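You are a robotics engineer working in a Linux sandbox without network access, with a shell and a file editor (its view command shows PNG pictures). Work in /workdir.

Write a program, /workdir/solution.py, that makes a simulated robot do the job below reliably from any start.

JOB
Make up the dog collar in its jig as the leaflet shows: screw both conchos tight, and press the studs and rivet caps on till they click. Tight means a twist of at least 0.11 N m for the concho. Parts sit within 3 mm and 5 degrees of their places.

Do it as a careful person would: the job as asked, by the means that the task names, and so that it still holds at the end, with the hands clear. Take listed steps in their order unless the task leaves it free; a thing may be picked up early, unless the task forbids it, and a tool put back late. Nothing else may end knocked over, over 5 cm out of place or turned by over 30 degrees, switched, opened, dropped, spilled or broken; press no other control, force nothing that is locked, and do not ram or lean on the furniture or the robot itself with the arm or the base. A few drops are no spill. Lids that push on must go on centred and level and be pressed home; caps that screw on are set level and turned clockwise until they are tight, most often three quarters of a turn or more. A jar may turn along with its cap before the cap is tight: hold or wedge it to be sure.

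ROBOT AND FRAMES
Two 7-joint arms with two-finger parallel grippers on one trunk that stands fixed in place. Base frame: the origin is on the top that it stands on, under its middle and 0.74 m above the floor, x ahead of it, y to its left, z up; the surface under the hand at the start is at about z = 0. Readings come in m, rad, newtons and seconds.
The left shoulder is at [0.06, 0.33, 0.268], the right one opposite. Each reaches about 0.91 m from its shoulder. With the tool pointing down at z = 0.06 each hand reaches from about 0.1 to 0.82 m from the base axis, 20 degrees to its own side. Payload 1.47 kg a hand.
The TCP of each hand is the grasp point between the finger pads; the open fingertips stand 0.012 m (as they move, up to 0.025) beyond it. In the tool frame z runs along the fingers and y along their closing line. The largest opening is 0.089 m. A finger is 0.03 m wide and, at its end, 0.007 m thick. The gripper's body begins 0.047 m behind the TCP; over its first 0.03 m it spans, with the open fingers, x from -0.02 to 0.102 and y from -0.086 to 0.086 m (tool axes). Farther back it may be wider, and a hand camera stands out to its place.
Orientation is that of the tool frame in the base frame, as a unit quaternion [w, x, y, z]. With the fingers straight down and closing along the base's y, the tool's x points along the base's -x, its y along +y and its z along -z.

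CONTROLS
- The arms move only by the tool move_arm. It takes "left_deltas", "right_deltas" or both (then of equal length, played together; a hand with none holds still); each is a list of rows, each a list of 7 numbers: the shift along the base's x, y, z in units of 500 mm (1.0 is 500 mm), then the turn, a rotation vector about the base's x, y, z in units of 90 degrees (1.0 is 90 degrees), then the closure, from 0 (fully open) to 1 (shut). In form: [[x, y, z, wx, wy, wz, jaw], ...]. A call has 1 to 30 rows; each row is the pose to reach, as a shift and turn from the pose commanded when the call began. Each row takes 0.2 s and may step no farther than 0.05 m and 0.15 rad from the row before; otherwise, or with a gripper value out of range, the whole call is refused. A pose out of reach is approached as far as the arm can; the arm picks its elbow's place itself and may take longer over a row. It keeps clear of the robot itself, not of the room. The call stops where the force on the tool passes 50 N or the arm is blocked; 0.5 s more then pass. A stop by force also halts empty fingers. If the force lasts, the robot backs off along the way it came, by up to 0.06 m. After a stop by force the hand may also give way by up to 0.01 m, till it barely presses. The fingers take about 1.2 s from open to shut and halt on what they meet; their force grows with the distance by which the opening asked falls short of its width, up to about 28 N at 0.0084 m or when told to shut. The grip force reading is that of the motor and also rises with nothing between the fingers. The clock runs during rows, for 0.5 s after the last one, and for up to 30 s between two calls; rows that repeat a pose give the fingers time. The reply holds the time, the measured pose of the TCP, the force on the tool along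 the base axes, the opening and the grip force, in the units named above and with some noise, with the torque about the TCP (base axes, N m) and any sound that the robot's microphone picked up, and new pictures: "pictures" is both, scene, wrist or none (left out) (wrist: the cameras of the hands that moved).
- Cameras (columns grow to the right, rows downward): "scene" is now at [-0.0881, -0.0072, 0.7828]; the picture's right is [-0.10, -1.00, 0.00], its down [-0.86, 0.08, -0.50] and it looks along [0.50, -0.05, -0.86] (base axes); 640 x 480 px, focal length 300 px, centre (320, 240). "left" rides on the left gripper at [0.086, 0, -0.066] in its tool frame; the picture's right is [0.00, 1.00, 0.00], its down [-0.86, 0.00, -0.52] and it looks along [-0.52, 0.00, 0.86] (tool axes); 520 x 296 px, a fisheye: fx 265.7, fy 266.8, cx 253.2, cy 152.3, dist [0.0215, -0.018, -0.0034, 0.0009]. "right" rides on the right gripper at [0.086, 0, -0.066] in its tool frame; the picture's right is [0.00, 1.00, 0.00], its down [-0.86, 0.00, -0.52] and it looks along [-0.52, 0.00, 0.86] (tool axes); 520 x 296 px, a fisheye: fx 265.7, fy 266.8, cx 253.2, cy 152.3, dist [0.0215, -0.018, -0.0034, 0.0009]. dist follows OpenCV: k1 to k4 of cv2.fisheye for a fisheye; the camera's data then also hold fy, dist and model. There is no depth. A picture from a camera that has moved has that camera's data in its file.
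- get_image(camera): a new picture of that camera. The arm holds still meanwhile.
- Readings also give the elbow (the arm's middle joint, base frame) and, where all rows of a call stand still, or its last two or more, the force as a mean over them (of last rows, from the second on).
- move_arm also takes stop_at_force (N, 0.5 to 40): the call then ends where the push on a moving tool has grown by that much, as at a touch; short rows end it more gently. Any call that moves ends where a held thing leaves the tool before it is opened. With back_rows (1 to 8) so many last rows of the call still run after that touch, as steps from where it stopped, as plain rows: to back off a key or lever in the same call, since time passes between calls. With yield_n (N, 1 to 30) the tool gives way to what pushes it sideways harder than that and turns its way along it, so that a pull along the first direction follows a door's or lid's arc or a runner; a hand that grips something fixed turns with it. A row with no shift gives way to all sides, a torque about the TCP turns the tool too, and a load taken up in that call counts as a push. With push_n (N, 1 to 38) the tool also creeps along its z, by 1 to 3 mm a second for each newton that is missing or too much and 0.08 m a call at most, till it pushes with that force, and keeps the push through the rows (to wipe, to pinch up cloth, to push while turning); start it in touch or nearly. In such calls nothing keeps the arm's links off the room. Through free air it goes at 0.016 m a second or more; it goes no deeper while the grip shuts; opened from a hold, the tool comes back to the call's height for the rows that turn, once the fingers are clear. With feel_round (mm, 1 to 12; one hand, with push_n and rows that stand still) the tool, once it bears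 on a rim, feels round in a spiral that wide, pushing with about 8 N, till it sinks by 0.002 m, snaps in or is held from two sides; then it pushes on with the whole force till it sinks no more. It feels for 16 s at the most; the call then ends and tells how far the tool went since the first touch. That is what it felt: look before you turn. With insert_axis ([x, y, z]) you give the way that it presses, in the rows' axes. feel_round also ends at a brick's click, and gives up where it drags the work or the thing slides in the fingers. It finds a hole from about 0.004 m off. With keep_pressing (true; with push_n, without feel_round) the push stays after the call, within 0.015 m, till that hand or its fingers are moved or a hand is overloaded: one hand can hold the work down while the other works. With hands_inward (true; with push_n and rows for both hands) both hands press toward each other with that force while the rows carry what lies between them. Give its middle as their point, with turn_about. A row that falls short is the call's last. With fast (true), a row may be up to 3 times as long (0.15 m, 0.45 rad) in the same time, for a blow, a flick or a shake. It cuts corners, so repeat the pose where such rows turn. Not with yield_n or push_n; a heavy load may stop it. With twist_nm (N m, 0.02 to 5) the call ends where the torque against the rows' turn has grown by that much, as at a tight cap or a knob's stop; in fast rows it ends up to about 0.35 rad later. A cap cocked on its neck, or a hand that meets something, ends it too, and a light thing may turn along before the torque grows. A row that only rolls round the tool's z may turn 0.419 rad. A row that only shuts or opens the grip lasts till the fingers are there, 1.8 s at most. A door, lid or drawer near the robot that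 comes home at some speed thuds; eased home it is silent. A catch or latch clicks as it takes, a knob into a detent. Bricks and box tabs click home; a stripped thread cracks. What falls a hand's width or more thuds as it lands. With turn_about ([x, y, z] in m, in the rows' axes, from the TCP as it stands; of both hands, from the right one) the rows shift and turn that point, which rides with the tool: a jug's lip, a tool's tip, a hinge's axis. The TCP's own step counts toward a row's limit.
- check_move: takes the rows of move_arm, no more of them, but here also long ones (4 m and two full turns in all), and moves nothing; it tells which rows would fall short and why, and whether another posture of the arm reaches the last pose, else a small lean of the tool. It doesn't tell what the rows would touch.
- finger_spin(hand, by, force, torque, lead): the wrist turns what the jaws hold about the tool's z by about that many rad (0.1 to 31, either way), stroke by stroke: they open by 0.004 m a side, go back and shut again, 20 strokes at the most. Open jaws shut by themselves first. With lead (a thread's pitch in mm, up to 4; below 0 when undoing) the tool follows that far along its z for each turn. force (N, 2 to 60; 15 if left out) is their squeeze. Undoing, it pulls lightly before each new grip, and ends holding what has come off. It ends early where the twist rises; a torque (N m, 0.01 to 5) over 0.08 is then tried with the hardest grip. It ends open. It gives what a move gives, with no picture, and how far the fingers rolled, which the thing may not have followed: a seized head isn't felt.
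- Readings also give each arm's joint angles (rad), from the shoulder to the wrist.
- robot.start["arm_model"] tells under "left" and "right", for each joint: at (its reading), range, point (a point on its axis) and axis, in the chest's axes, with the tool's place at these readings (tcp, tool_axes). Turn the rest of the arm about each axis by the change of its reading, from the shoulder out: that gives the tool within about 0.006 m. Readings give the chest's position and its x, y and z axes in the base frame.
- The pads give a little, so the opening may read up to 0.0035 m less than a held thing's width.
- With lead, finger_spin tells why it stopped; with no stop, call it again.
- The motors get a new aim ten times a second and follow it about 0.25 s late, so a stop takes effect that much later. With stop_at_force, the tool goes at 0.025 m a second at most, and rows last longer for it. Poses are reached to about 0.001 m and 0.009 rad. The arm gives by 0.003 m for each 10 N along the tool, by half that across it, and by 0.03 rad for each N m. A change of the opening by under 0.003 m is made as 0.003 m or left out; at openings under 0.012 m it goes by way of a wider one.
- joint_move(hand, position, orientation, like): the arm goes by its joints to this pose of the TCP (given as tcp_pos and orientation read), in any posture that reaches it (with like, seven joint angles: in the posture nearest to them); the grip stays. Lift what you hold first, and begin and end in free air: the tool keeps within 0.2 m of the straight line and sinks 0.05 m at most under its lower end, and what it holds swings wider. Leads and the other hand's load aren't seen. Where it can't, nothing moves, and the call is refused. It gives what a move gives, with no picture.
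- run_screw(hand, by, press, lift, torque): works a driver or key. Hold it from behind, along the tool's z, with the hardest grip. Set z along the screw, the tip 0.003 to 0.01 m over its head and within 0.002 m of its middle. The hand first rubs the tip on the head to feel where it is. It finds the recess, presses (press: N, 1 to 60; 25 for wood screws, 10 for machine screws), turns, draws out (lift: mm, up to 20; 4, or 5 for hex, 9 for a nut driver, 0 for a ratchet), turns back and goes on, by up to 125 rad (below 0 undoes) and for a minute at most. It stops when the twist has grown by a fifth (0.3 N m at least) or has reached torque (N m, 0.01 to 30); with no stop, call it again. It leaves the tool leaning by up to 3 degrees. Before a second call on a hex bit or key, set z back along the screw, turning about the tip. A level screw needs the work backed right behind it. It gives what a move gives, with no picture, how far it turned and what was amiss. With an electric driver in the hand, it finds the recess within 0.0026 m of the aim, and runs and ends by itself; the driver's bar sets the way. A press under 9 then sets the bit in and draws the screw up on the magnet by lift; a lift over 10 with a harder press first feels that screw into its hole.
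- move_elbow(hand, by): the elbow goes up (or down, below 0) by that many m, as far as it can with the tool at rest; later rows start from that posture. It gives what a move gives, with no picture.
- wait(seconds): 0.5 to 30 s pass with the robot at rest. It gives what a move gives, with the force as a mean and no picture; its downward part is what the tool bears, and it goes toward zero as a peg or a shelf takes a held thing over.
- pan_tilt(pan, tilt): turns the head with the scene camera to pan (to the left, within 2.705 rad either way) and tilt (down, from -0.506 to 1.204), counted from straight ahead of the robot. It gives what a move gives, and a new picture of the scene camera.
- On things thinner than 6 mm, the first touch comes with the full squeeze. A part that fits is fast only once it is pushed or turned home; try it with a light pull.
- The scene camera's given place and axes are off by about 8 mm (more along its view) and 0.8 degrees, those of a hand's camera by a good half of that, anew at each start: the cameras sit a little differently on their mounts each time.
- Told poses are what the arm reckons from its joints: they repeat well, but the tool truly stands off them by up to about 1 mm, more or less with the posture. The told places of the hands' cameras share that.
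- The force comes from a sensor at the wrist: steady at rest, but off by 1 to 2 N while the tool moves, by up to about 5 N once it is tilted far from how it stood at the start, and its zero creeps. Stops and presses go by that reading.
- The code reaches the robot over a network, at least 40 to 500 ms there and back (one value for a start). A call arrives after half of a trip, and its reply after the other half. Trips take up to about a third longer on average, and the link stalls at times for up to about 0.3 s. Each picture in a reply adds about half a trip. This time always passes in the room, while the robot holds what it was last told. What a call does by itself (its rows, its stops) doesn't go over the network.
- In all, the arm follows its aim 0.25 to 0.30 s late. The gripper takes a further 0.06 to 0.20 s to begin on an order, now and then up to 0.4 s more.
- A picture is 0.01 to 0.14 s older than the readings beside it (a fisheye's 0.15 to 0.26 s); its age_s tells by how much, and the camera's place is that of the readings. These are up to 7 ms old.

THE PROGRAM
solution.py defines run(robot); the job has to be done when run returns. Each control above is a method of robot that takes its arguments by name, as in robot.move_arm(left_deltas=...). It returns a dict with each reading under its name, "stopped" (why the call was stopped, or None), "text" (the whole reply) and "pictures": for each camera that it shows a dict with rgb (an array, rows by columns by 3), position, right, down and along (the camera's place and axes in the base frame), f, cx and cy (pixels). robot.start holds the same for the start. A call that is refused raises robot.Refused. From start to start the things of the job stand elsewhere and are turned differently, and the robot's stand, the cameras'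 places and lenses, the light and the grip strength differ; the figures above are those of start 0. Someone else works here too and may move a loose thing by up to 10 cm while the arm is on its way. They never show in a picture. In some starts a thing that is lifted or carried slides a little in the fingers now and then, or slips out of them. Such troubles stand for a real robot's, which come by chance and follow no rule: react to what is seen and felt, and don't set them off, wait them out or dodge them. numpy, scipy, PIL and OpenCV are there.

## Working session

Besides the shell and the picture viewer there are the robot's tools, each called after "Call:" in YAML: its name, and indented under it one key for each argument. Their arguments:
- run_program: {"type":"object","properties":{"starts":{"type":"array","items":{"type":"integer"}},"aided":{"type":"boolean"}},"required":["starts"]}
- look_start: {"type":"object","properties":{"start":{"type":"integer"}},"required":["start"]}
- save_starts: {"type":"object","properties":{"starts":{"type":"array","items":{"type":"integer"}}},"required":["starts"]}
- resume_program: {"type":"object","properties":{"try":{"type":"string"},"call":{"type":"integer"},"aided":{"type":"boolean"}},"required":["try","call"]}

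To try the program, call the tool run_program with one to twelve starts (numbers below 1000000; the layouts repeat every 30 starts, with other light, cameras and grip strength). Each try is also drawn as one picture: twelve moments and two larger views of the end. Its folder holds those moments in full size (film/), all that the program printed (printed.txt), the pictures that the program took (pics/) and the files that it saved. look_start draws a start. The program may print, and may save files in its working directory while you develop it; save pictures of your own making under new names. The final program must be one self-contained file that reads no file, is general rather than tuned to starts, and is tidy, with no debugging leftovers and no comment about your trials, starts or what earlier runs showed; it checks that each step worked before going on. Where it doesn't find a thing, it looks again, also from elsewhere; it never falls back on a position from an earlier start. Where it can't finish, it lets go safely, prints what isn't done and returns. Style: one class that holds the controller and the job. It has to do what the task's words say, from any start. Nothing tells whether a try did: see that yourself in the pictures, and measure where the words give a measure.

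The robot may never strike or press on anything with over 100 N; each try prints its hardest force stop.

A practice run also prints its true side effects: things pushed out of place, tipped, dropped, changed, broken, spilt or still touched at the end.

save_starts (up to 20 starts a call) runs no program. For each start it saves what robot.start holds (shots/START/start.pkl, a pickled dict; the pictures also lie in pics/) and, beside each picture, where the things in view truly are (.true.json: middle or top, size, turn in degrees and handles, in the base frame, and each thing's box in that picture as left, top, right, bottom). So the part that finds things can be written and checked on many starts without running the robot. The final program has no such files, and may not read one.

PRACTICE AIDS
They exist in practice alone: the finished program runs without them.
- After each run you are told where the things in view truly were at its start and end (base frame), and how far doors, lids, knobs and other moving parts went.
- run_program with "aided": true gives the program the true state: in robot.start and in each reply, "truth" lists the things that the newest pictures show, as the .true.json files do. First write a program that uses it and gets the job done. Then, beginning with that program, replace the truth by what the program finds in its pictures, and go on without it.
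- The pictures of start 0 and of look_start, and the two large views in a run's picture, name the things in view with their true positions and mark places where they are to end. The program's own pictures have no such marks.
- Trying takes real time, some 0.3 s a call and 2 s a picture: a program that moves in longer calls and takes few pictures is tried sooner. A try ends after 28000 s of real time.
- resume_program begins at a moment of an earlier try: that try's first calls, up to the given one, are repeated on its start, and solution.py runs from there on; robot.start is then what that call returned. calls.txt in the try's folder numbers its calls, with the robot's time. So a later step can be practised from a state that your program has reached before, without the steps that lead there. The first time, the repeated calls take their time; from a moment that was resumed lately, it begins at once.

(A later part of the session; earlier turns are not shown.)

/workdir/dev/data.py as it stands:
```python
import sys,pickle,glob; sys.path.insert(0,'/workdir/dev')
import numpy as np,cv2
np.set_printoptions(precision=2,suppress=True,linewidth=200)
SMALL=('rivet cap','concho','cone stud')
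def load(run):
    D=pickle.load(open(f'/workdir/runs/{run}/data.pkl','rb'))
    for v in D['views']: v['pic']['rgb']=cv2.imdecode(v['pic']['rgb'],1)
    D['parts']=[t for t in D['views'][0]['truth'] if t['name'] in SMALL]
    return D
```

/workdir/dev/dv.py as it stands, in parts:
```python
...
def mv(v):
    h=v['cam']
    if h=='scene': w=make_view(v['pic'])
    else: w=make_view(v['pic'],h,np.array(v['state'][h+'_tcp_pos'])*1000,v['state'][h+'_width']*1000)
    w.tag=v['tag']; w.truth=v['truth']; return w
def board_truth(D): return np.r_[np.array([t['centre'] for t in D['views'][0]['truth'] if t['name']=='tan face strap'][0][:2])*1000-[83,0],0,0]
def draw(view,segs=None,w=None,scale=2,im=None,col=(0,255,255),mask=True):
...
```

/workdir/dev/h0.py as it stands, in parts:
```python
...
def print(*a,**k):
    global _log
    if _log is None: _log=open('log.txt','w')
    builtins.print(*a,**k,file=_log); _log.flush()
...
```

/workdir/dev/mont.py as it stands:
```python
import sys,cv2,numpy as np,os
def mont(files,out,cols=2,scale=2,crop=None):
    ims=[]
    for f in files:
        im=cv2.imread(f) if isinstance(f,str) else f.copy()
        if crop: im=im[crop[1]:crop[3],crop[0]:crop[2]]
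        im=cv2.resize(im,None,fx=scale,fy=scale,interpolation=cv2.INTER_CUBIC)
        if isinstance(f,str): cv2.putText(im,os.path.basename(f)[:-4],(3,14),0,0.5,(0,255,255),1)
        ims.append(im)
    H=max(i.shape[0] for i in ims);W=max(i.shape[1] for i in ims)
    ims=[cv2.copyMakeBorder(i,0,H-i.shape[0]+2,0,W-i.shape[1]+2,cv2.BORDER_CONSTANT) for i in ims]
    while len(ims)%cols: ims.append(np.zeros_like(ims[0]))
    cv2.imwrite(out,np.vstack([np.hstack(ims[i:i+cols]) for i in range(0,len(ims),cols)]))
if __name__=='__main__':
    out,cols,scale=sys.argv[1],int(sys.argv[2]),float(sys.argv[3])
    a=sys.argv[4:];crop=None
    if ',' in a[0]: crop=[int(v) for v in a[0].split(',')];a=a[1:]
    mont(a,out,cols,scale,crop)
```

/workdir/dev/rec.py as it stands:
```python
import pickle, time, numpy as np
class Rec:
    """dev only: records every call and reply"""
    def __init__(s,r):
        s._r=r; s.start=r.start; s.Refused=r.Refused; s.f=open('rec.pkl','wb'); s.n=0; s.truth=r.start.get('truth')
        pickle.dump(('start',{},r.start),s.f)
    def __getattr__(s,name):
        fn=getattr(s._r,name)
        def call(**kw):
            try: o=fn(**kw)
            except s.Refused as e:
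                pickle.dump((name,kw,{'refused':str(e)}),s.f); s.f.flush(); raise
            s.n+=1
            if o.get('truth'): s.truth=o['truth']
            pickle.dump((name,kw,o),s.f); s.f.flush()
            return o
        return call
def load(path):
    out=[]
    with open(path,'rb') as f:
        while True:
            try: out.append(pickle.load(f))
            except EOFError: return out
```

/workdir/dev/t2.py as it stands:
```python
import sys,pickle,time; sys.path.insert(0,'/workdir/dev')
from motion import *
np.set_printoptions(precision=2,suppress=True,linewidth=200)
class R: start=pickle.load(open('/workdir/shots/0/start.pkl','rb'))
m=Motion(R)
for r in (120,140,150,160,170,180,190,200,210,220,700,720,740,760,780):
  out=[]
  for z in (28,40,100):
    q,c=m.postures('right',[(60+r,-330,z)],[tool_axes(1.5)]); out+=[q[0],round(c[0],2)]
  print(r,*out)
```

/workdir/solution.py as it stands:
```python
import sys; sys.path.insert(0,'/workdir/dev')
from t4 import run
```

View /workdir/start0/pics/000_scene.png

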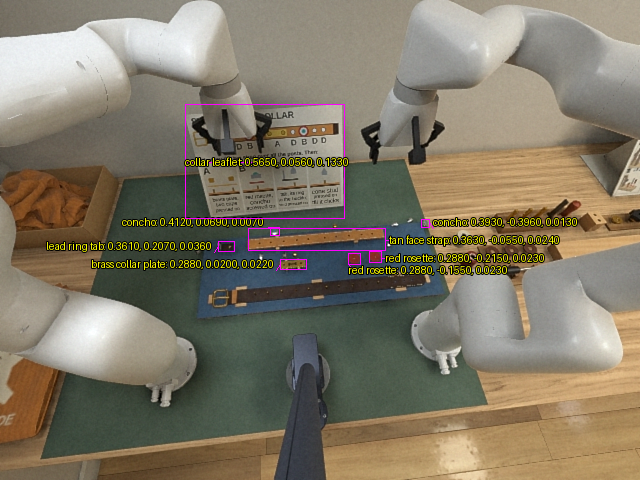

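```bash
cd /workdir; cat > /tmp/a.py <<'E'
import sys; sys.path.insert(0,'/workdir/dev')
from dv import *
D=load('012_start30')
vs=[mv(v) for v in D['views'] if v['tag']=='survey']
mont([draw(v,scale=1) for v in vs],'view/a.png',2,1.6)
print(board_truth(D)); 
for t in D['views'][0]['truth']: print(t)
E
OMP_NUM_THREADS=1 python3 /tmp/a.py | cut -c1-230; cat runs/012_start30/log.txt | head -40
```

```text
[280. -55.   0.   0.]
{'name': 'tan face strap', 'centre': [0.363, -0.055, 0.024], 'size': [0.4, 0.033, 0.004], 'yaw': -90.0, 'tilt': 0, 'foot_top_z': [0.022, 0.026]}
{'name': 'brass collar plate', 'centre': [0.288, 0.02, 0.022], 'size': [0.072, 0.022, 0.002], 'yaw': -90.0, 'tilt': 0, 'foot_top_z': [0.021, 0.023]}
{'name': 'red rosette', 'centre': [0.288, -0.155, 0.023], 'size': [0.036, 0.036, 0.003], 'yaw': -90.0, 'tilt': 0, 'foot_top_z': [0.021, 0.024]}
{'name': 'red rosette', 'centre': [0.288, -0.215, 0.023], 'size': [0.036, 0.036, 0.003], 'yaw': -90.0, 'tilt': 0, 'foot_top_z': [0.021, 0.024]}
{'name': 'lead ring tab', 'centre': [0.361, 0.207, 0.036], 'size': [0.04, 0.028, 0.03], 'yaw': -90.0, 'tilt': 0, 'foot_top_z': [0.021, 0.051]}
{'name': 'rivet cap', 'centre': [0.412, -0.116, 0.006], 'size': [0.013, 0.013, 0.012], 'yaw': 85.0, 'tilt': 0, 'foot_top_z': [0.0, 0.012]}
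{'name': 'rivet cap', 'centre': [0.32, 0.012, 0.018], 'size': [0.013, 0.013, 0.012], 'yaw': 167.0, 'tilt': 0, 'foot_top_z': [0.012, 0.024]}
{'name': 'concho', 'centre': [0.412, 0.069, 0.007], 'size': [0.025, 0.025, 0.014], 'yaw': -167.0, 'tilt': 0, 'foot_top_z': [0.0, 0.014]}
{'name': 'concho', 'centre': [0.393, -0.396, 0.013], 'size': [0.025, 0.025, 0.014], 'yaw': 108.0, 'tilt': 38, 'foot_top_z': [-0.003, 0.028]}
{'name': 'cone stud', 'centre': [0.365, 0.292, 0.006], 'size': [0.014, 0.014, 0.018], 'yaw': 19.0, 'tilt': 119, 'foot_top_z': [-0.007, 0.019]}
{'name': 'cone stud', 'centre': [0.321, 0.04, 0.019], 'size': [0.014, 0.014, 0.018], 'yaw': -9.0, 'tilt': 90, 'foot_top_z': [0.012, 0.026]}
{'name': 'cone stud', 'centre': [0.317, 0.109, 0.019], 'size': [0.014, 0.014, 0.018], 'yaw': 178.0, 'tilt': 90, 'foot_top_z': [0.012, 0.026]}
{'name': 'cone stud', 'centre': [0.408, -0.35, 0.007], 'size': [0.014, 0.014, 0.018], 'yaw': 123.0, 'tilt': 90, 'foot_top_z': [0.0, 0.014]}
{'name': 'cone stud', 'centre': [0.391, -0.294, 0.019], 'size': [0.014, 0.014, 0.018], 'yaw': 97.0, 'tilt': 90, 'foot_top_z': [0.012, 0.026]}
{'name': 'cone stud', 'centre': [0.325, -0.267, 0.019], 'size': [0.014, 0.014, 0.018], 'yaw': -73.0, 'tilt': 90, 'foot_top_z': [0.012, 0.026]}
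{'name': 'clamp bolt', 'centre': [0.205, -0.624, 0.03], 'size': [0.022, 0.022, 0.138], 'yaw': -36.0, 'tilt': 90, 'foot_top_z': [0.019, 0.041]}
parts 10
cal right [305. -75. 150.] 18.3 [ 0.8  -0.28  0.01  2.57 -0.    0.85  2.5 ] [-0.1  0.1 -0.3] 
cal right [305. -75. 150.] 22.4 [ 0.79 -0.28  0.01  2.57  0.01  0.85  0.89] [ 0.   0.  -0.3] 
cal right [305. -75. 150.] 26.6 [ 0.83 -0.28 -0.02  2.57 -0.    0.85 -0.69] [ 0.1  0.  -0.2] 
cal right [305. -75. 150.] 30.7 [ 0.8  -0.28  0.    2.57  0.    0.86 -2.3 ] [0.3 0.3 0.1] 
survey right [350. -45. 150.] 34.5 [ 0.71 -0.1   0.06  2.4   0.01  0.85 -0.81] [-0.1 -0.4 -0.5] 
survey right [ 350. -185.  150.] 37.2 [ 0.46 -0.39  0.    2.66  0.    0.87 -1.11] [ 0.  -0.4 -0.3] 
survey right [ 350. -325.  150.] 39.8 [ 0.03 -0.53 -0.02  2.76 -0.01  0.91 -1.54] [ 0.2 -0.1  0.1] 
survey right [ 350. -465.  150.] 42.7 [-0.45 -0.41  0.01  2.68  0.01  0.88 -2.01] [-0.5  0.   0.1] 
part0a right [460. -92.  85.] 50.0 [ 0.59  0.2  -0.05  2.24  0.02  0.7  -2.09] [-1.1 -0.3  0. ] 
part0b right [ 415. -170.   85.] 52.5 [ 0.52 -0.01 -0.1   2.52 -0.    0.64 -2.19] [ 0.4  0.2 -0.1] 
part0c right [ 412. -116.   85.] 54.0 [ 0.58  0.05 -0.03  2.44  0.    0.65 -2.07] [ 0.   0.2 -0.1] 
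part0d right [ 412. -116.   68.] 58.8 [ 0.62  0.1  -0.07  2.45  0.    0.59 -0.5 ] [ 0.3  0.5 -0.5] 
part3a right [ 342. -379.   85.] 65.3 [-0.14 -0.36 -0.04  2.87 -0.02  0.64  1.15] [ 0.3 -0.   0.1] 
part3b right [ 429. -355.   85.] 67.8 [-0.09 -0.07  0.02  2.59  0.01  0.63  1.23] [-0.2 -0.6 -0.4] 
part3c right [ 393. -396.   85.] 69.5 [-0.15 -0.17 -0.05  2.69 -0.01  0.62  1.12] [-0.5 -0.7 -0.1] 
part3d right [ 393. -396.   68.] 74.0 [-0.3  -0.12  0.11  2.7   0.03  0.56  2.66] [-0.4 -0.7  0.3] 
part7a right [ 411. -296.   85.] 77.5 [ 0.07 -0.13  0.03  2.65  0.01  0.62  2.71] [-0.5 -0.3  0.2] 
part7b right [ 456. -374.   85.] 79.4 [-0.03  0.01 -0.08  2.49  0.    0.64  2.5 ] [ 0.1 -0.8 -0.2] 
part7c right [ 408. -350.   85.] 80.9 [-0.01 -0.14 -0.05  2.66 -0.01  0.62  2.57] [-0.4 -0.2 -0.1] 
part7d right [ 408. -350.   68.] 85.4 [-0.04 -0.09 -0.02  2.68  0.    0.56  0.99] [-0.4 -0.3  0.4] 
part8a right [ 346. -264.   97.] 89.4 [ 0.2  -0.38  0.03  2.84  0.02  0.68  1.78] [-0.1 -0.5  0. ] 
part8b right [ 436. -264.   97.] 91.2 [ 0.17 -0.07  0.01  2.54  0.    0.67  1.74] [ 0.3 -0.7 -0.1] 
part8c right [ 391. -294.   97.] 92.8 [ 0.13 -0.23 -0.03  2.71 -0.01  0.66  1.68] [ 0.  -0.4  0.4] 
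part8d right [ 391. -294.   80.] 97.6 [ 0.14 -0.18 -0.04  2.72 -0.01  0.6   0.11] [-0.6 -0.9  0. ] 
part9a right [ 308. -318.   97.] 101.1 [ 0.05 -0.59 -0.01  2.98 -0.    0.76 -0.21] [-1.  -0.2  0. ] 
part9b right [ 284. -231.   97.] 102.8 [ 0.26 -0.61  0.18  2.98  0.15  0.77  0.04] [-0.6  0.2  0. ] 
part9c right [ 325. -267.   97.] 104.5 [ 0.15 -0.47  0.09  2.9   0.07  0.71 -0.08] [-0.1 -1.  -0.5] 
part9d right [ 325. -267.   80.] 109.2 [ 0.24 -0.41 -0.02  2.92 -0.01  0.63 -1.59] [-0.2 -0.8  0. ] 
cal left [305. -35. 150.] 119.8 [ 0.82  0.    0.16  2.27 -0.    0.87  2.3 ] [ 0.2 -0.2  0.4] 
cal left [305. -35. 150.] 123.9 [ 0.79  0.    0.19  2.28 -0.    0.86  0.71] [ 0.1  0.1 -0.3] 
cal left [305. -35. 150.] 128.1 [ 0.77 -0.    0.21  2.28  0.    0.86 -0.9 ] [-0.1  0.4  0. ] 
cal left [305. -35. 150.] 132.2 [ 0.75  0.    0.23  2.28 -0.    0.86 -2.5 ] [ 0.3  0.  -0.2] 
survey left [350. -65. 150.] 136.5 [ 0.9   0.16  0.04  2.09  0.    0.9  -0.64] [-0.6  0.1  0.3] 
survey left [350.  75. 150.] 139.1 [ 0.77 -0.17 -0.05  2.46 -0.01  0.84 -0.84] [-0.1 -0.1 -0.3] 
survey left [350. 215. 150.] 141.7 [ 0.38 -0.44 -0.    2.7  -0.    0.88 -1.19] [-0.2 -0.2  0.4] 
survey left [350. 355. 150.] 144.6 [-0.06 -0.53 -0.02  2.76 -0.01  0.9  -1.65] [0.2 0.  0. ] 
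part1a left [309.  65.  97.] 148.9 [ 0.8  -0.12  0.02  2.6   0.    0.67 -1.54] [ 0. -0.  0.] 
part1b left [373.   1.  97.] 150.8 [ 0.79  0.14  0.02  2.28 -0.    0.72 -1.54] [-0.1 -0.1  0.2] 
part1c left [320.  12.  97.] 152.3 [ 0.82  0.02  0.06  2.44 -0.    0.69 -1.47] [-0.3  0.2 -0.1] 
```

View /workdir/view/a.png

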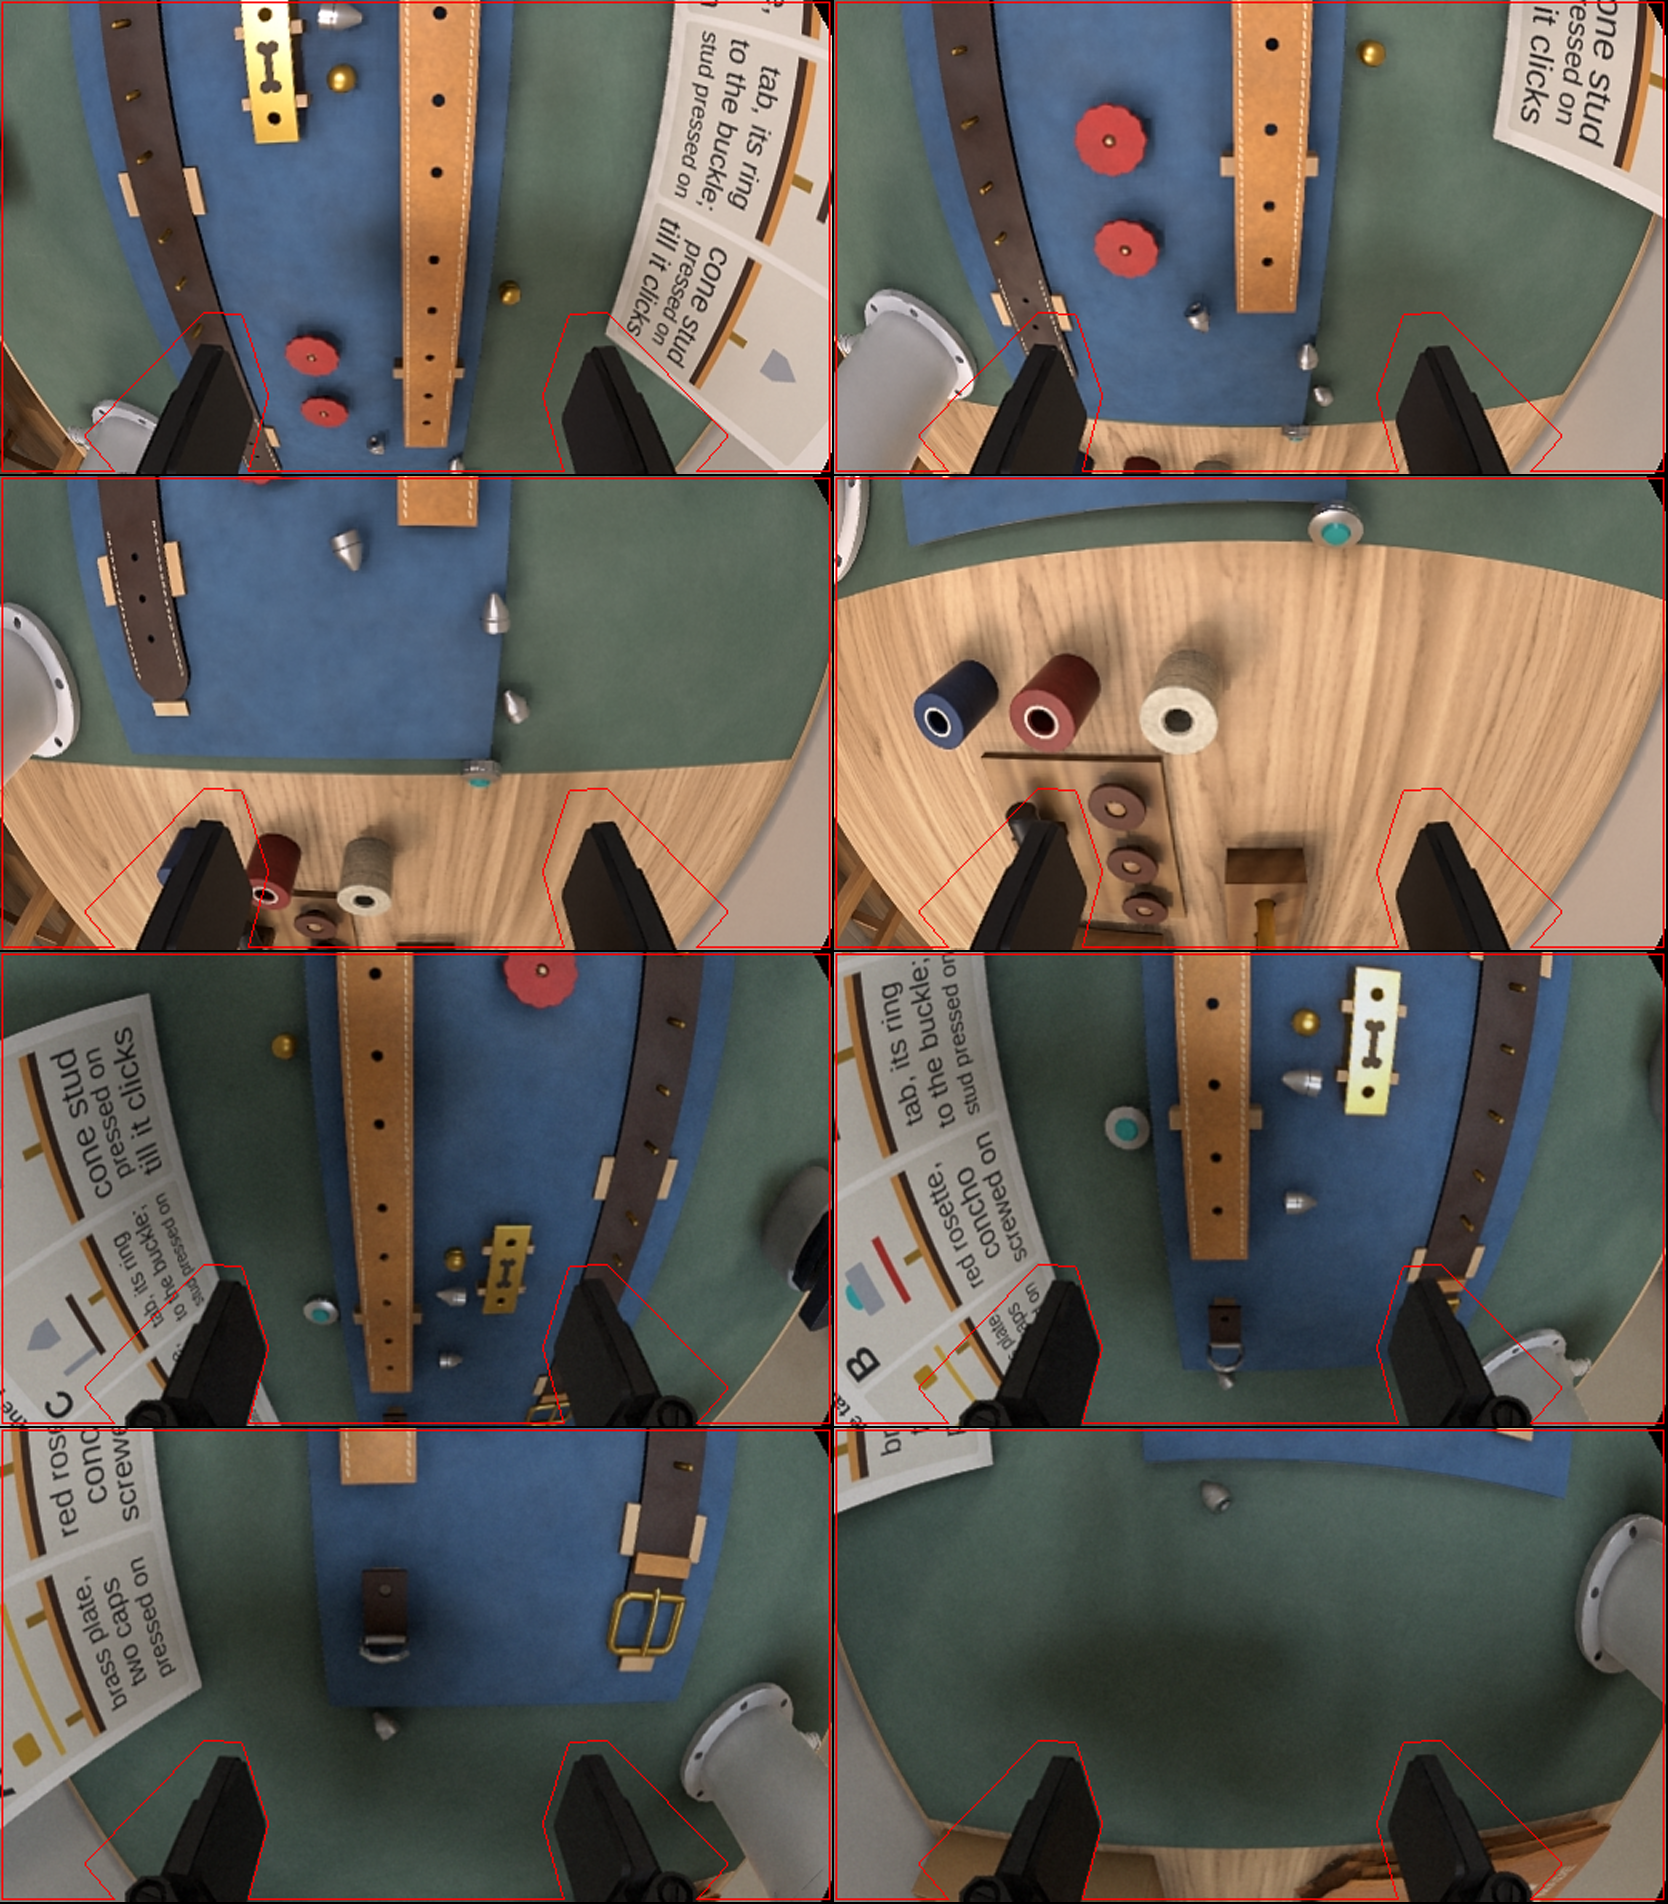

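```bash
cd /workdir; grep -n "push_n\|finger_spin\|snap" -B3 -A3 dev/t2.py | cut -c1-220 | head -60; ls /tmp/*.py; cat runs/010_start18/printed.txt | cut -c1-200 | head -40
```

```text
/tmp/a.py
```

```bash
cd /workdir; grep -l "cover(" /tmp/*.py dev/*.py; cat > /tmp/b.py <<'E'
import sys; sys.path.insert(0,'/workdir/dev')
from rec import load
import numpy as np
R=load('/workdir/runs/007_start4/rec.pkl')
n=0
for name,kw,o in R:
    if 'pictures' in o and o['pictures'] and n<2:
        for c,p in o['pictures'].items(): print(c,{k:v for k,v in p.items() if k!='rgb'})
        n+=1
print([k for k in R[5][2]]); print(R[5][2]['text'])
E
python3 /tmp/b.py | cut -c1-900
```

```text
dev/vision.py
scene {'position': array([-0.0873,  0.0084,  0.7838]), 'right': array([ 0.1158, -0.9933,  0.    ]), 'down': array([-0.8515, -0.0992, -0.5149]), 'along': array([ 0.5114,  0.0596, -0.8573]), 'f': 263.4, 'cx': 320.0, 'cy': 240.0, 'age_s': 0.039}
right {'position': array([ 0.2846, -0.1272,  0.4221]), 'right': array([-0.e+00,  1.e+00, -4.e-04]), 'down': array([8.550e-01, 2.000e-04, 5.185e-01]), 'along': array([ 5.185e-01, -3.000e-04, -8.550e-01]), 'f': 265.7, 'cx': 253.2, 'cy': 152.3, 'fy': 266.8, 'dist': array([ 0.0215, -0.018 , -0.0034,  0.0009]), 'model': 'fisheye', 'age_s': 0.218}
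left {'position': array([0.2836, 0.1304, 0.4044]), 'right': array([-0.0017,  1.    ,  0.    ]), 'down': array([0.8559, 0.0015, 0.5172]), 'along': array([ 0.5172,  0.0009, -0.8559]), 'f': 265.7, 'cx': 253.2, 'cy': 152.3, 'fy': 266.8, 'dist': array([ 0.0215, -0.018 , -0.0034,  0.0009]), 'model': 'fisheye', 'age_s': 0.197}
right {'position': array([ 0.4142, -0.0902,  0.114 ]), 'right': array([-1.    , -0.0021, -0.0017]), 'down': array([-0.0027,  0.8558,  0.5174]), 'along': array([ 4.000e-04,  5.174e-01, -8.558e-01]), 'f': 265.7, 'cx': 253.2, 'cy': 152.3, 'fy': 266.8, 'dist': array([ 0.0215, -0.018 , -0.0034,  0.0009]), 'model': 'fisheye', 'age_s': 0.224}
['stopped', 'text', 'time', 'left_tcp_pos', 'left_orientation', 'left_wrist_force', 'left_mean force', 'left_torque', 'left_width', 'left_gripper_force', 'left_joint angles', 'left_elbow', 'right_tcp_pos', 'right_orientation', 'right_wrist_force', 'right_mean force', 'right_torque', 'right_width', 'right_gripper_force', 'right_joint angles', 'right_elbow', "right joints allow a turn about the tool's z of", 'chest position', 'chest axes', 'head pan, tilt', 'truth', 'pictures']
time: 16.0
left_tcp_pos: [0.2198, 0.5197, 0.2496]
left_orientation: [0.002, 0.249, 0.969, -0.001]
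left_wrist_force: [0.4, 0.5, 0.2]
left_mean force: [0.37, 0.55, 0.24]
left_torque: [-0.07, 0.05, 0.0]
left_width: 0.0889
left_gripper_force: 0.0
left_joint angles: [-0.869, -0.824, -0.005, 2.644, 0.002, 1.321, 1.766]
left_elbow: [-0.056, 0.1928, 0.506]
right_tcp_pos: [0.4126, -0.0052, 0.0467]
right_orientation: [0.0, 0.708, -0.707, 0.0]
right_wrist_force: [-0.1, -0.3, -0.2]
right_mean force: [-0.19, -0.18, -0.01]
right_torque: [0.05, -0.02, 0.01]
right_width: 0.0328
right_gripper_force: 27.8
right_joint angles: [0.735, 0.323, 0.01, 2.206, -0.007, 0.613, 2.32]
right_elbow: [0.166, -0.234, 0.5291]
right joints allow a turn about the tool's z of: [1.396, -6.109]
chest position: [-0.0001, 0.0, 0.268]
chest axes: [[1.0, 0.0, 0.0], [0.0, 1.0, 0.0], [0.0, 0.0, 1.0]]
head pan, tilt: [0.115, 1.03]
```

```bash
cd /workdir; cat runs/010_start18/solution.py | cut -c1-200 | head -40; for r in 008 009 010; do echo == $r; ls runs/${r}_start18; cat runs/${r}_start18/printed.txt | cut -c1-260 | head -22; done; grep -n "push_n" -r dev/*.py runs/00[6-9]*/solution.py | cut -c1-260
```

```text
import sys; sys.path.insert(0,'/workdir/dev')
from h0 import *
from h0 import print
def run(robot):
    x=X(robot)
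    h='right'; Z=np.array([0,0,1.]); XY=np.array([1,1,0.])
    def find(name,near): return np.array(min([t for t in x.r.truth if t['name']==name],key=lambda t:np.linalg.norm(np.array(t['centre'][:2])-near[:2]))['centre'])
    def post(y): return find('tan face strap',Z)*XY+[0,y,0]
    def pick(name,P,zt,w,R):
        P=np.array(P); x.quiet=True
        x.jm(h,P*XY+Z*0.12,R); P=find(name,P)
        x.go(h,P*XY+Z*(zt+tip(w)),jaw=min(w+0.012,0.089),hold=1)
        x.go(h,jaw=0,hold=2)
        x.go(h,P*XY+Z*0.085); x.quiet=False
    def down(Q,z0,w,fmax,dz=0.001,n=30):
        x.quiet=True; x.go(h,Q+Z*0.085); x.go(h,Q+Z*(z0+tip(w)),hold=1); x.quiet=False; x.pic(h)
        for k in range(1,n):
            x.go(h,Q+Z*(z0+tip(w)-k*dz),hold=2,tag='down')
            if abs(x.o[h+'_wrist_force'][2])>fmax or 'heard' in x.o['text']: break
    Q=find('cone stud',post(-0.058))*XY
    x.go(h,Q+Z*0.09,jaw=0,hold=1)
    down(Q,0.041,0,40,0.0015); x.pic(h); x.go(h,Q+Z*0.12); x.pic(h); x.truth('cone stud',Q)
    pick('cone stud',[0.413,0.084,0],0.001,0.014,Rz(0.1)@DOWN); Q=post(0.058)
    down(Q,0.026,0.014,2.5); x.truth('cone stud',Q)
    x.go(h,jaw=0.024,hold=1); x.go(h,Q+Z*0.08); x.pic(h); x.go(h,jaw=0,hold=1); x.truth('cone stud',Q)
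    Q=find('cone stud',Q)*XY+[0,0.003,0]
    x.go(h,Q+Z*(0.041+tip(0)))
    for f in (10,16,22,28,34,38):
        x.go(h,push_n=f,hold=6,tag=f'push{f}'); x.truth('cone stud',Q)
        if 'heard' in x.o['text']: break
    x.pic(h); x.go(h,Q+Z*0.12); x.pic(h); x.truth('cone stud',Q)
== 008
calls.txt
film
film.png
log.txt
pics
printed.txt
rec.pkl
solution.py
== 009
calls.txt
film
film.png
log.txt
pics
printed.txt
rec.pkl
solution.py
== 010
calls.txt
film
film.png
log.txt
pics
printed.txt
rec.pkl
solution.py
dev/h0.py:60:        if s.o['stopped'] or 'push_n' in kw or 'out of reach' in s.o['text']: s.cmd[h]=s.pose(h)
dev/motion.py:197:        self.aim[hand] = (position, axes) if done and 'push_n' not in options else self.pose(hand)
runs/008_start18/solution.py:24:        p,R=x.cmd[h]; x.go(h,R=Rz(-1.2)@R,push_n=4,twist_nm=0.08,hold=2,tag='twist'); print('q7',x.o[h+'_joint angles'][6]); x.truth('concho',Q)
runs/008_start18/solution.py:30:    # stud by push_n
runs/008_start18/solution.py:34:        x.go(h,push_n=f,hold=4,tag=f'push{f}'); x.truth('cone stud',Q)
runs/008_start18/solution.py:45:    x.go(h,push_n=30,hold=4,tag='push30'); x.truth('rivet cap',Q)
runs/009_start18/solution.py:32:        x.go(h,push_n=f,hold=4,tag=f'push{f}'); x.truth('cone stud',Q)
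runs/009_start18/solution.py:41:    x.go(h,push_n=30,hold=4,tag='push30'); x.truth('rivet cap',Q)
```

```bash
cd /workdir; cut -c1-250 runs/010_start18/log.txt | tail -42; echo; grep -n -i "spin" -A4 runs/009_start18/log.txt | cut -c1-420 | head -30
```

```text
[15] 305.0 down r [ 412.  -272.    49.2] err [ 0.5 -0.2  0.2] [-1.  4.  1.] F [-0.2, 0.1, 0.0] T [-0.01, -0.04, 0.01] w 0.0 22.1 
[16] 306.4 down r [ 412.  -272.    47.7] err [-0.5  0.2 -0.5] [-1.  4.  1.] F [0.5, 0.2, -0.1] T [-0.02, 0.07, 0.01] w 0.0 21.3 
[17] 307.7 down r [ 412.  -272.    46.2] err [-0.5  0.2  0.1] [-1.  4.  1.] F [0.3, 0.4, 0.0] T [-0.05, 0.04, 0.01] w 0.0 21.6 
[18] 309.1 down r [ 412.  -272.    44.7] err [-0.5  0.1  0.6] [-1.  4.  1.] F [0.1, 0.3, 0.0] T [-0.04, 0.02, 0.01] w 0.0 21.7 
[19] 310.4 down r [ 412.  -272.    43.2] err [-0.1  0.2 -0.1] [-3.  3.  1.] F [-0.1, 0.1, 0.1] T [-0.01, -0.01, 0.01] w 0.0 22.0 
[20] 311.8 down r [ 412.  -272.    41.7] err [-0.1  0.   0.2] [-1.  4.  1.] F [-0.1, 0.3, -0.1] T [-0.04, -0.01, 0.01] w 0.0 22.6 
[21] 313.1 down r [ 412.  -272.    40.2] err [-0.3  0.2 -0.5] [-1.  4.  1.] F [0.1, 0.2, 0.1] T [-0.03, 0.01, 0.01] w 0.0 21.8 
[22] 314.4 down r [ 412.  -272.    38.7] err [-0.3  0.1  0.2] [-1.  4.  1.] F [0.0, 0.1, 0.1] T [0.0, -0.01, 0.01] w 0.0 21.8 
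[23] 315.8 down r [ 412.  -272.    37.2] err [0.4 0.2 1. ] [-3.  3.  1.] F [-0.6, 0.6, 2.5] T [0.03, 0.04, 0.01] w 0.0 21.3 
[24] 317.1 down r [ 412.  -272.    35.7] err [0.8 0.  2.4] [-3.  3.  3.] F [-1.3, 1.3, 4.9] T [0.04, 0.05, 0.01] w 0.0 21.6 
[25] 318.4 down r [ 412.  -272.    34.2] err [0.9 0.4 3.7] [-0. -0.  3.] F [-2.2, 2.0, 8.7] T [0.05, 0.0, 0.0] w 0.0 21.6 
[26] 319.8 down r [ 412.  -272.    32.7] err [1.6 1.1 5. ] [-0. -0.  3.] F [-2.3, 2.7, 10.3] T [0.03, 0.01, 0.01] w 0.0 21.8 
[27] 321.1 down r [ 412.  -272.    31.2] err [2.5 1.5 6.3] [ 1. -4.  6.] F [-2.7, 3.4, 14.2] T [0.03, 0.07, 0.01] w 0.0 21.9 
[28] 322.5 down r [ 412.  -272.    29.7] err [4.1 2.1 7.6] [ 3. -6.  6.] F [-1.9, 3.9, 15.2] T [0.04, 0.1, 0.0] w 0.0 21.8 
[29] 323.9 down r [ 412.  -272.    28.2] err [4.3 1.8 9. ] [  1. -10.   6.] F [-1.7, 3.6, 17.2] T [0.04, 0.06, 0.0] w 0.0 21.5 
[30] 325.2 down r [ 412.  -272.    26.7] err [ 4.9  2.  10.6] [  1. -10.   6.] F [-3.6, 4.3, 22.2] T [-0.02, 0.14, 0.0] w 0.0 21.8 
[31] 326.5 down r [ 412.  -272.    25.2] err [ 5.3  1.8 12.3] [ -0. -11.   3.] F [-3.3, 3.0, 24.5] T [-0.04, 0.15, -0.01] w 0.0 21.9 
[32] 327.9 down r [ 412.  -272.    23.7] err [ 5.4  1.8 13.7] [-0. -8.  3.] F [-6.1, 2.9, 29.6] T [-0.04, 0.25, -0.02] w 0.0 21.9 
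[33] 329.2 down r [ 412.  -272.    22.2] err [ 5.4  1.8 15.2] [-0. -8.  3.] F [-7.4, 2.9, 32.3] T [-0.07, 0.24, -0.02] w 0.0 21.7 
pic 34
[35] 330.9 go r [ 412. -272.  120.] err [-0.4 -0.4 -0.1] [-3.  3. -0.] F [0.0, 0.2, -0.7] T [-0.03, 0.01, 0.01] w 0.0 21.8 
pic 36
TRUTH [('cone stud', [0.409, -0.28, 0.007], -132.0, 90)]
[37] 336.7 jm r [413.  84. 120.] err [-0.5  0.6  0.4] [-2. -2. -2.] F [0.4, 0.2, -0.1] T [-0.02, 0.06, 0.0] w 0.0 21.8 
     like [ 0.87  0.36 -0.    1.89 -0.    0.89 -2.38] [0.841, 0.365, 0.028, 1.888, -0.017, 0.888, -2.361]
pic 43
[44] 346.5 down r [209.   16.   50.4] err [-0.5 -0.1  0.1] [-2.  2.  0.] F [0.3, 0.1, -0.2] T [-0.01, 0.03, 0.01] w 0.0 21.2 
[45] 347.8 down r [209.   16.   49.4] err [-0.4 -0.2  0.2] [-2.  2.  0.] F [0.2, 0.5, 0.2] T [-0.06, 0.01, 0.01] w 0.0 21.1 
[46] 349.2 down r [209.   16.   48.4] err [-0.4 -0.2  1.2] [-4.  2.  0.] F [-0.4, -0.5, 2.7] T [-0.09, 0.02, 0.01] w 0.0 21.1 
TRUTH [('cone stud', [0.21, -0.1, 0.03], 90.0, 0)]
[47] 350.9 go r [209.   16.   48.4] err [-0.4  0.   0.2] [-2.  2.  0.] F [0.2, 0.2, -0.1] T [-0.02, 0.02, 0.01] w 0.0239 0.0 
[48] 351.8 go r [209.  16.  80.] err [0.1 0.1 0.3] [-2.  2.  0.] F [-0.2, 0.2, -0.4] T [-0.02, -0.04, 0.0] w 0.0239 0.0 
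pic 49
[50] 354.1 go r [209.  16.  80.] err [ 0.1  0.2 -0.1] [-4.  2.  0.] F [-0.2, 0.4, -0.4] T [-0.05, -0.04, 0.0] w 0.0 22.7 
TRUTH [('cone stud', [0.21, -0.1, 0.03], 90.0, 0)]
[51] 355.5 go r [210.  -97.   65.7] err [ 0.2 -0.4 -0.1] [-2.  2.  0.] F [0.1, 0.1, -0.2] T [-0.01, 0.02, 0.01] w 0.0 22.8 
[52] 357.7 push10 r [210.  -97.   65.7] err [ 0.1  1.1 -3.6] [-2. -0.  0.] F [-0.6, -1.6, 8.0] T [-0.04, 0.02, 0.0] w 0.0 22.4 heard: snap
TRUTH [('cone stud', [0.21, -0.101, 0.029], 90.0, 1)]
pic 53
[54] 359.1 go r [210. -97. 120.] err [-0.8 -1.9 -3.3] [ 2.  0. -0.] F [-0.1, -0.1, -0.1] T [0.03, -0.01, 0.0] w 0.0 22.1 
pic 55
TRUTH [('cone stud', [0.21, -0.101, 0.029], 90.0, 0)]

12:[15] 203.7 finger_spin r [ 209.  -140.1   50. ] err [0. 0. 0.] [0. 0. 0.] F [0.3, 0.1, -0.1] T [0.0, 0.04, 0.01] w 0.0376 0.0 fingers rolled: 16.406 | strokes: 6
13-    q7 2.716
14-TRUTH [('concho', [0.21, -0.139, 0.03], -27.0, 0)]
15-pic 16
16:[17] 252.1 finger_spin r [ 209.5 -139.3   49.9] err [0. 0. 0.] [0. 0. 0.] F [0.0, 0.3, -0.3] T [-0.04, -0.01, 0.0] w 0.0369 0.2 fingers rolled: 8.378 | strokes: 5 | stopped: the twist at the wrist rose to the torque asked for
17-    q7 1.351
18-TRUTH [('concho', [0.21, -0.139, 0.029], -170.0, 0)]
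19-pic 18
20-[19] 253.6 go r [ 209.5 -139.3   49.9] err [0. 0. 0.] [0. 0. 0.] F [-0.1, 0.3, -0.3] T [-0.04, -0.02, 0.0] w 0.0336 0.1 
```

```bash
cd /workdir; cat > /tmp/b.py <<'E'
import json,numpy as np,pickle,scipy,cv2
print(scipy.__version__,np.__version__,cv2.__version__)
L={}
for s in range(30):
    T={}
    for c in ('scene','left','right'):
        d=json.load(open(f'shots/{s}/pics/000_{c}.true.json'))
        d=d if isinstance(d,list) else d.get('things',d)
        for t in d:
            T[(t['name'],tuple(t['centre']) if 'centre' in t else 0)]=t
    T=list(T.values()); L[s]=T
    st=[t for t in T if t['name']=='tan face strap']; lf=[t for t in T if 'leaflet' in t['name']]
    print(s,st[0]['centre'][:2] if st else None,st[0]['yaw'] if st else None,(lf[0]['centre'][:2],lf[0]['yaw']) if lf else None,sum(t['name'] in('rivet cap','concho','cone stud') for t in T),end=' | ')
pickle.dump(L,open('dev/layouts.pkl','wb'))
print(set(t['name'] for T in L.values() for t in T))
E
python3 /tmp/b.py
```

```text
1.16.1 2.3.5 4.12.0
0 [0.363, -0.055] -90.0 ([0.565, 0.056], -89.0) 10 | 1 [0.363, -0.055] -90.0 ([0.583, -0.07], -92.0) 10 | 2 [0.363, -0.055] -90.0 ([0.572, 0.034], -89.0) 10 | 3 [0.363, -0.055] -90.0 ([0.55, -0.109], -90.0) 10 | 4 [0.413, -0.005] -90.0 None 10 | 5 [0.413, -0.005] -90.0 ([0.59, -0.012], -91.0) 10 | 6 [0.413, -0.005] -90.0 ([0.632, -0.052], -92.0) 10 | 7 [0.363, -0.105] -90.0 ([0.586, -0.009], -89.0) 10 | 8 [0.413, -0.005] -90.0 None 10 | 9 [0.363, -0.005] -90.0 ([0.559, -0.005], -90.0) 10 | 10 [0.413, -0.105] -90.0 ([0.609, -0.136], -87.0) 10 | 11 [0.413, -0.105] -90.0 ([0.637, -0.036], -90.0) 10 | 12 [0.413, -0.105] -90.0 None 10 | 13 [0.363, -0.105] -90.0 ([0.579, -0.038], -93.0) 10 | 14 [0.413, -0.005] -90.0 ([0.603, -0.029], -93.0) 10 | 15 [0.363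, -0.055] -90.0 ([0.564, -0.091], -93.0) 10 | 16 [0.413, -0.005] -90.0 ([0.624, -0.054], -94.0) 10 | 17 [0.413, -0.005] -90.0 ([0.6, -0.05], -88.0) 10 | 18 [0.363, -0.055] -90.0 ([0.556, -0.001], -90.0) 10 | 19 [0.363, 0.045] -90.0 ([0.57, 0.047], -89.0) 10 | 20 [0.363, -0.055] -90.0 ([0.553, -0.134], -85.0) 10 | 21 [0.363, -0.105] -90.0 ([0.561, -0.137], -96.0) 10 | 22 [0.363, -0.105] -90.0 ([0.561, 0.005], -96.0) 10 | 23 [0.363, -0.055] -90.0 ([0.565, -0.012], -89.0) 10 | 24 [0.413, -0.005] -90.0 None 10 | 25 [0.363, -0.055] -90.0 ([0.577, -0.132], -88.0) 10 | 26 [0.363, -0.055] -90.0 ([0.559, 0.003], -93.0) 10 | 27 [0.413, -0.005] -90.0 None 10 | 28 [0.413, -0.105] -90.0 ([0.612, -0.111], -88.0) 10 | 29 [0.413, -0.005] -90.0 None 10 | {'rivet cap', 'collar board', 'red rosette', 'tan face strap', 'lead ring tab', 'brass collar plate', 'cream sewing spool', 'cone stud', 'collar leaflet', 'concho'}
```

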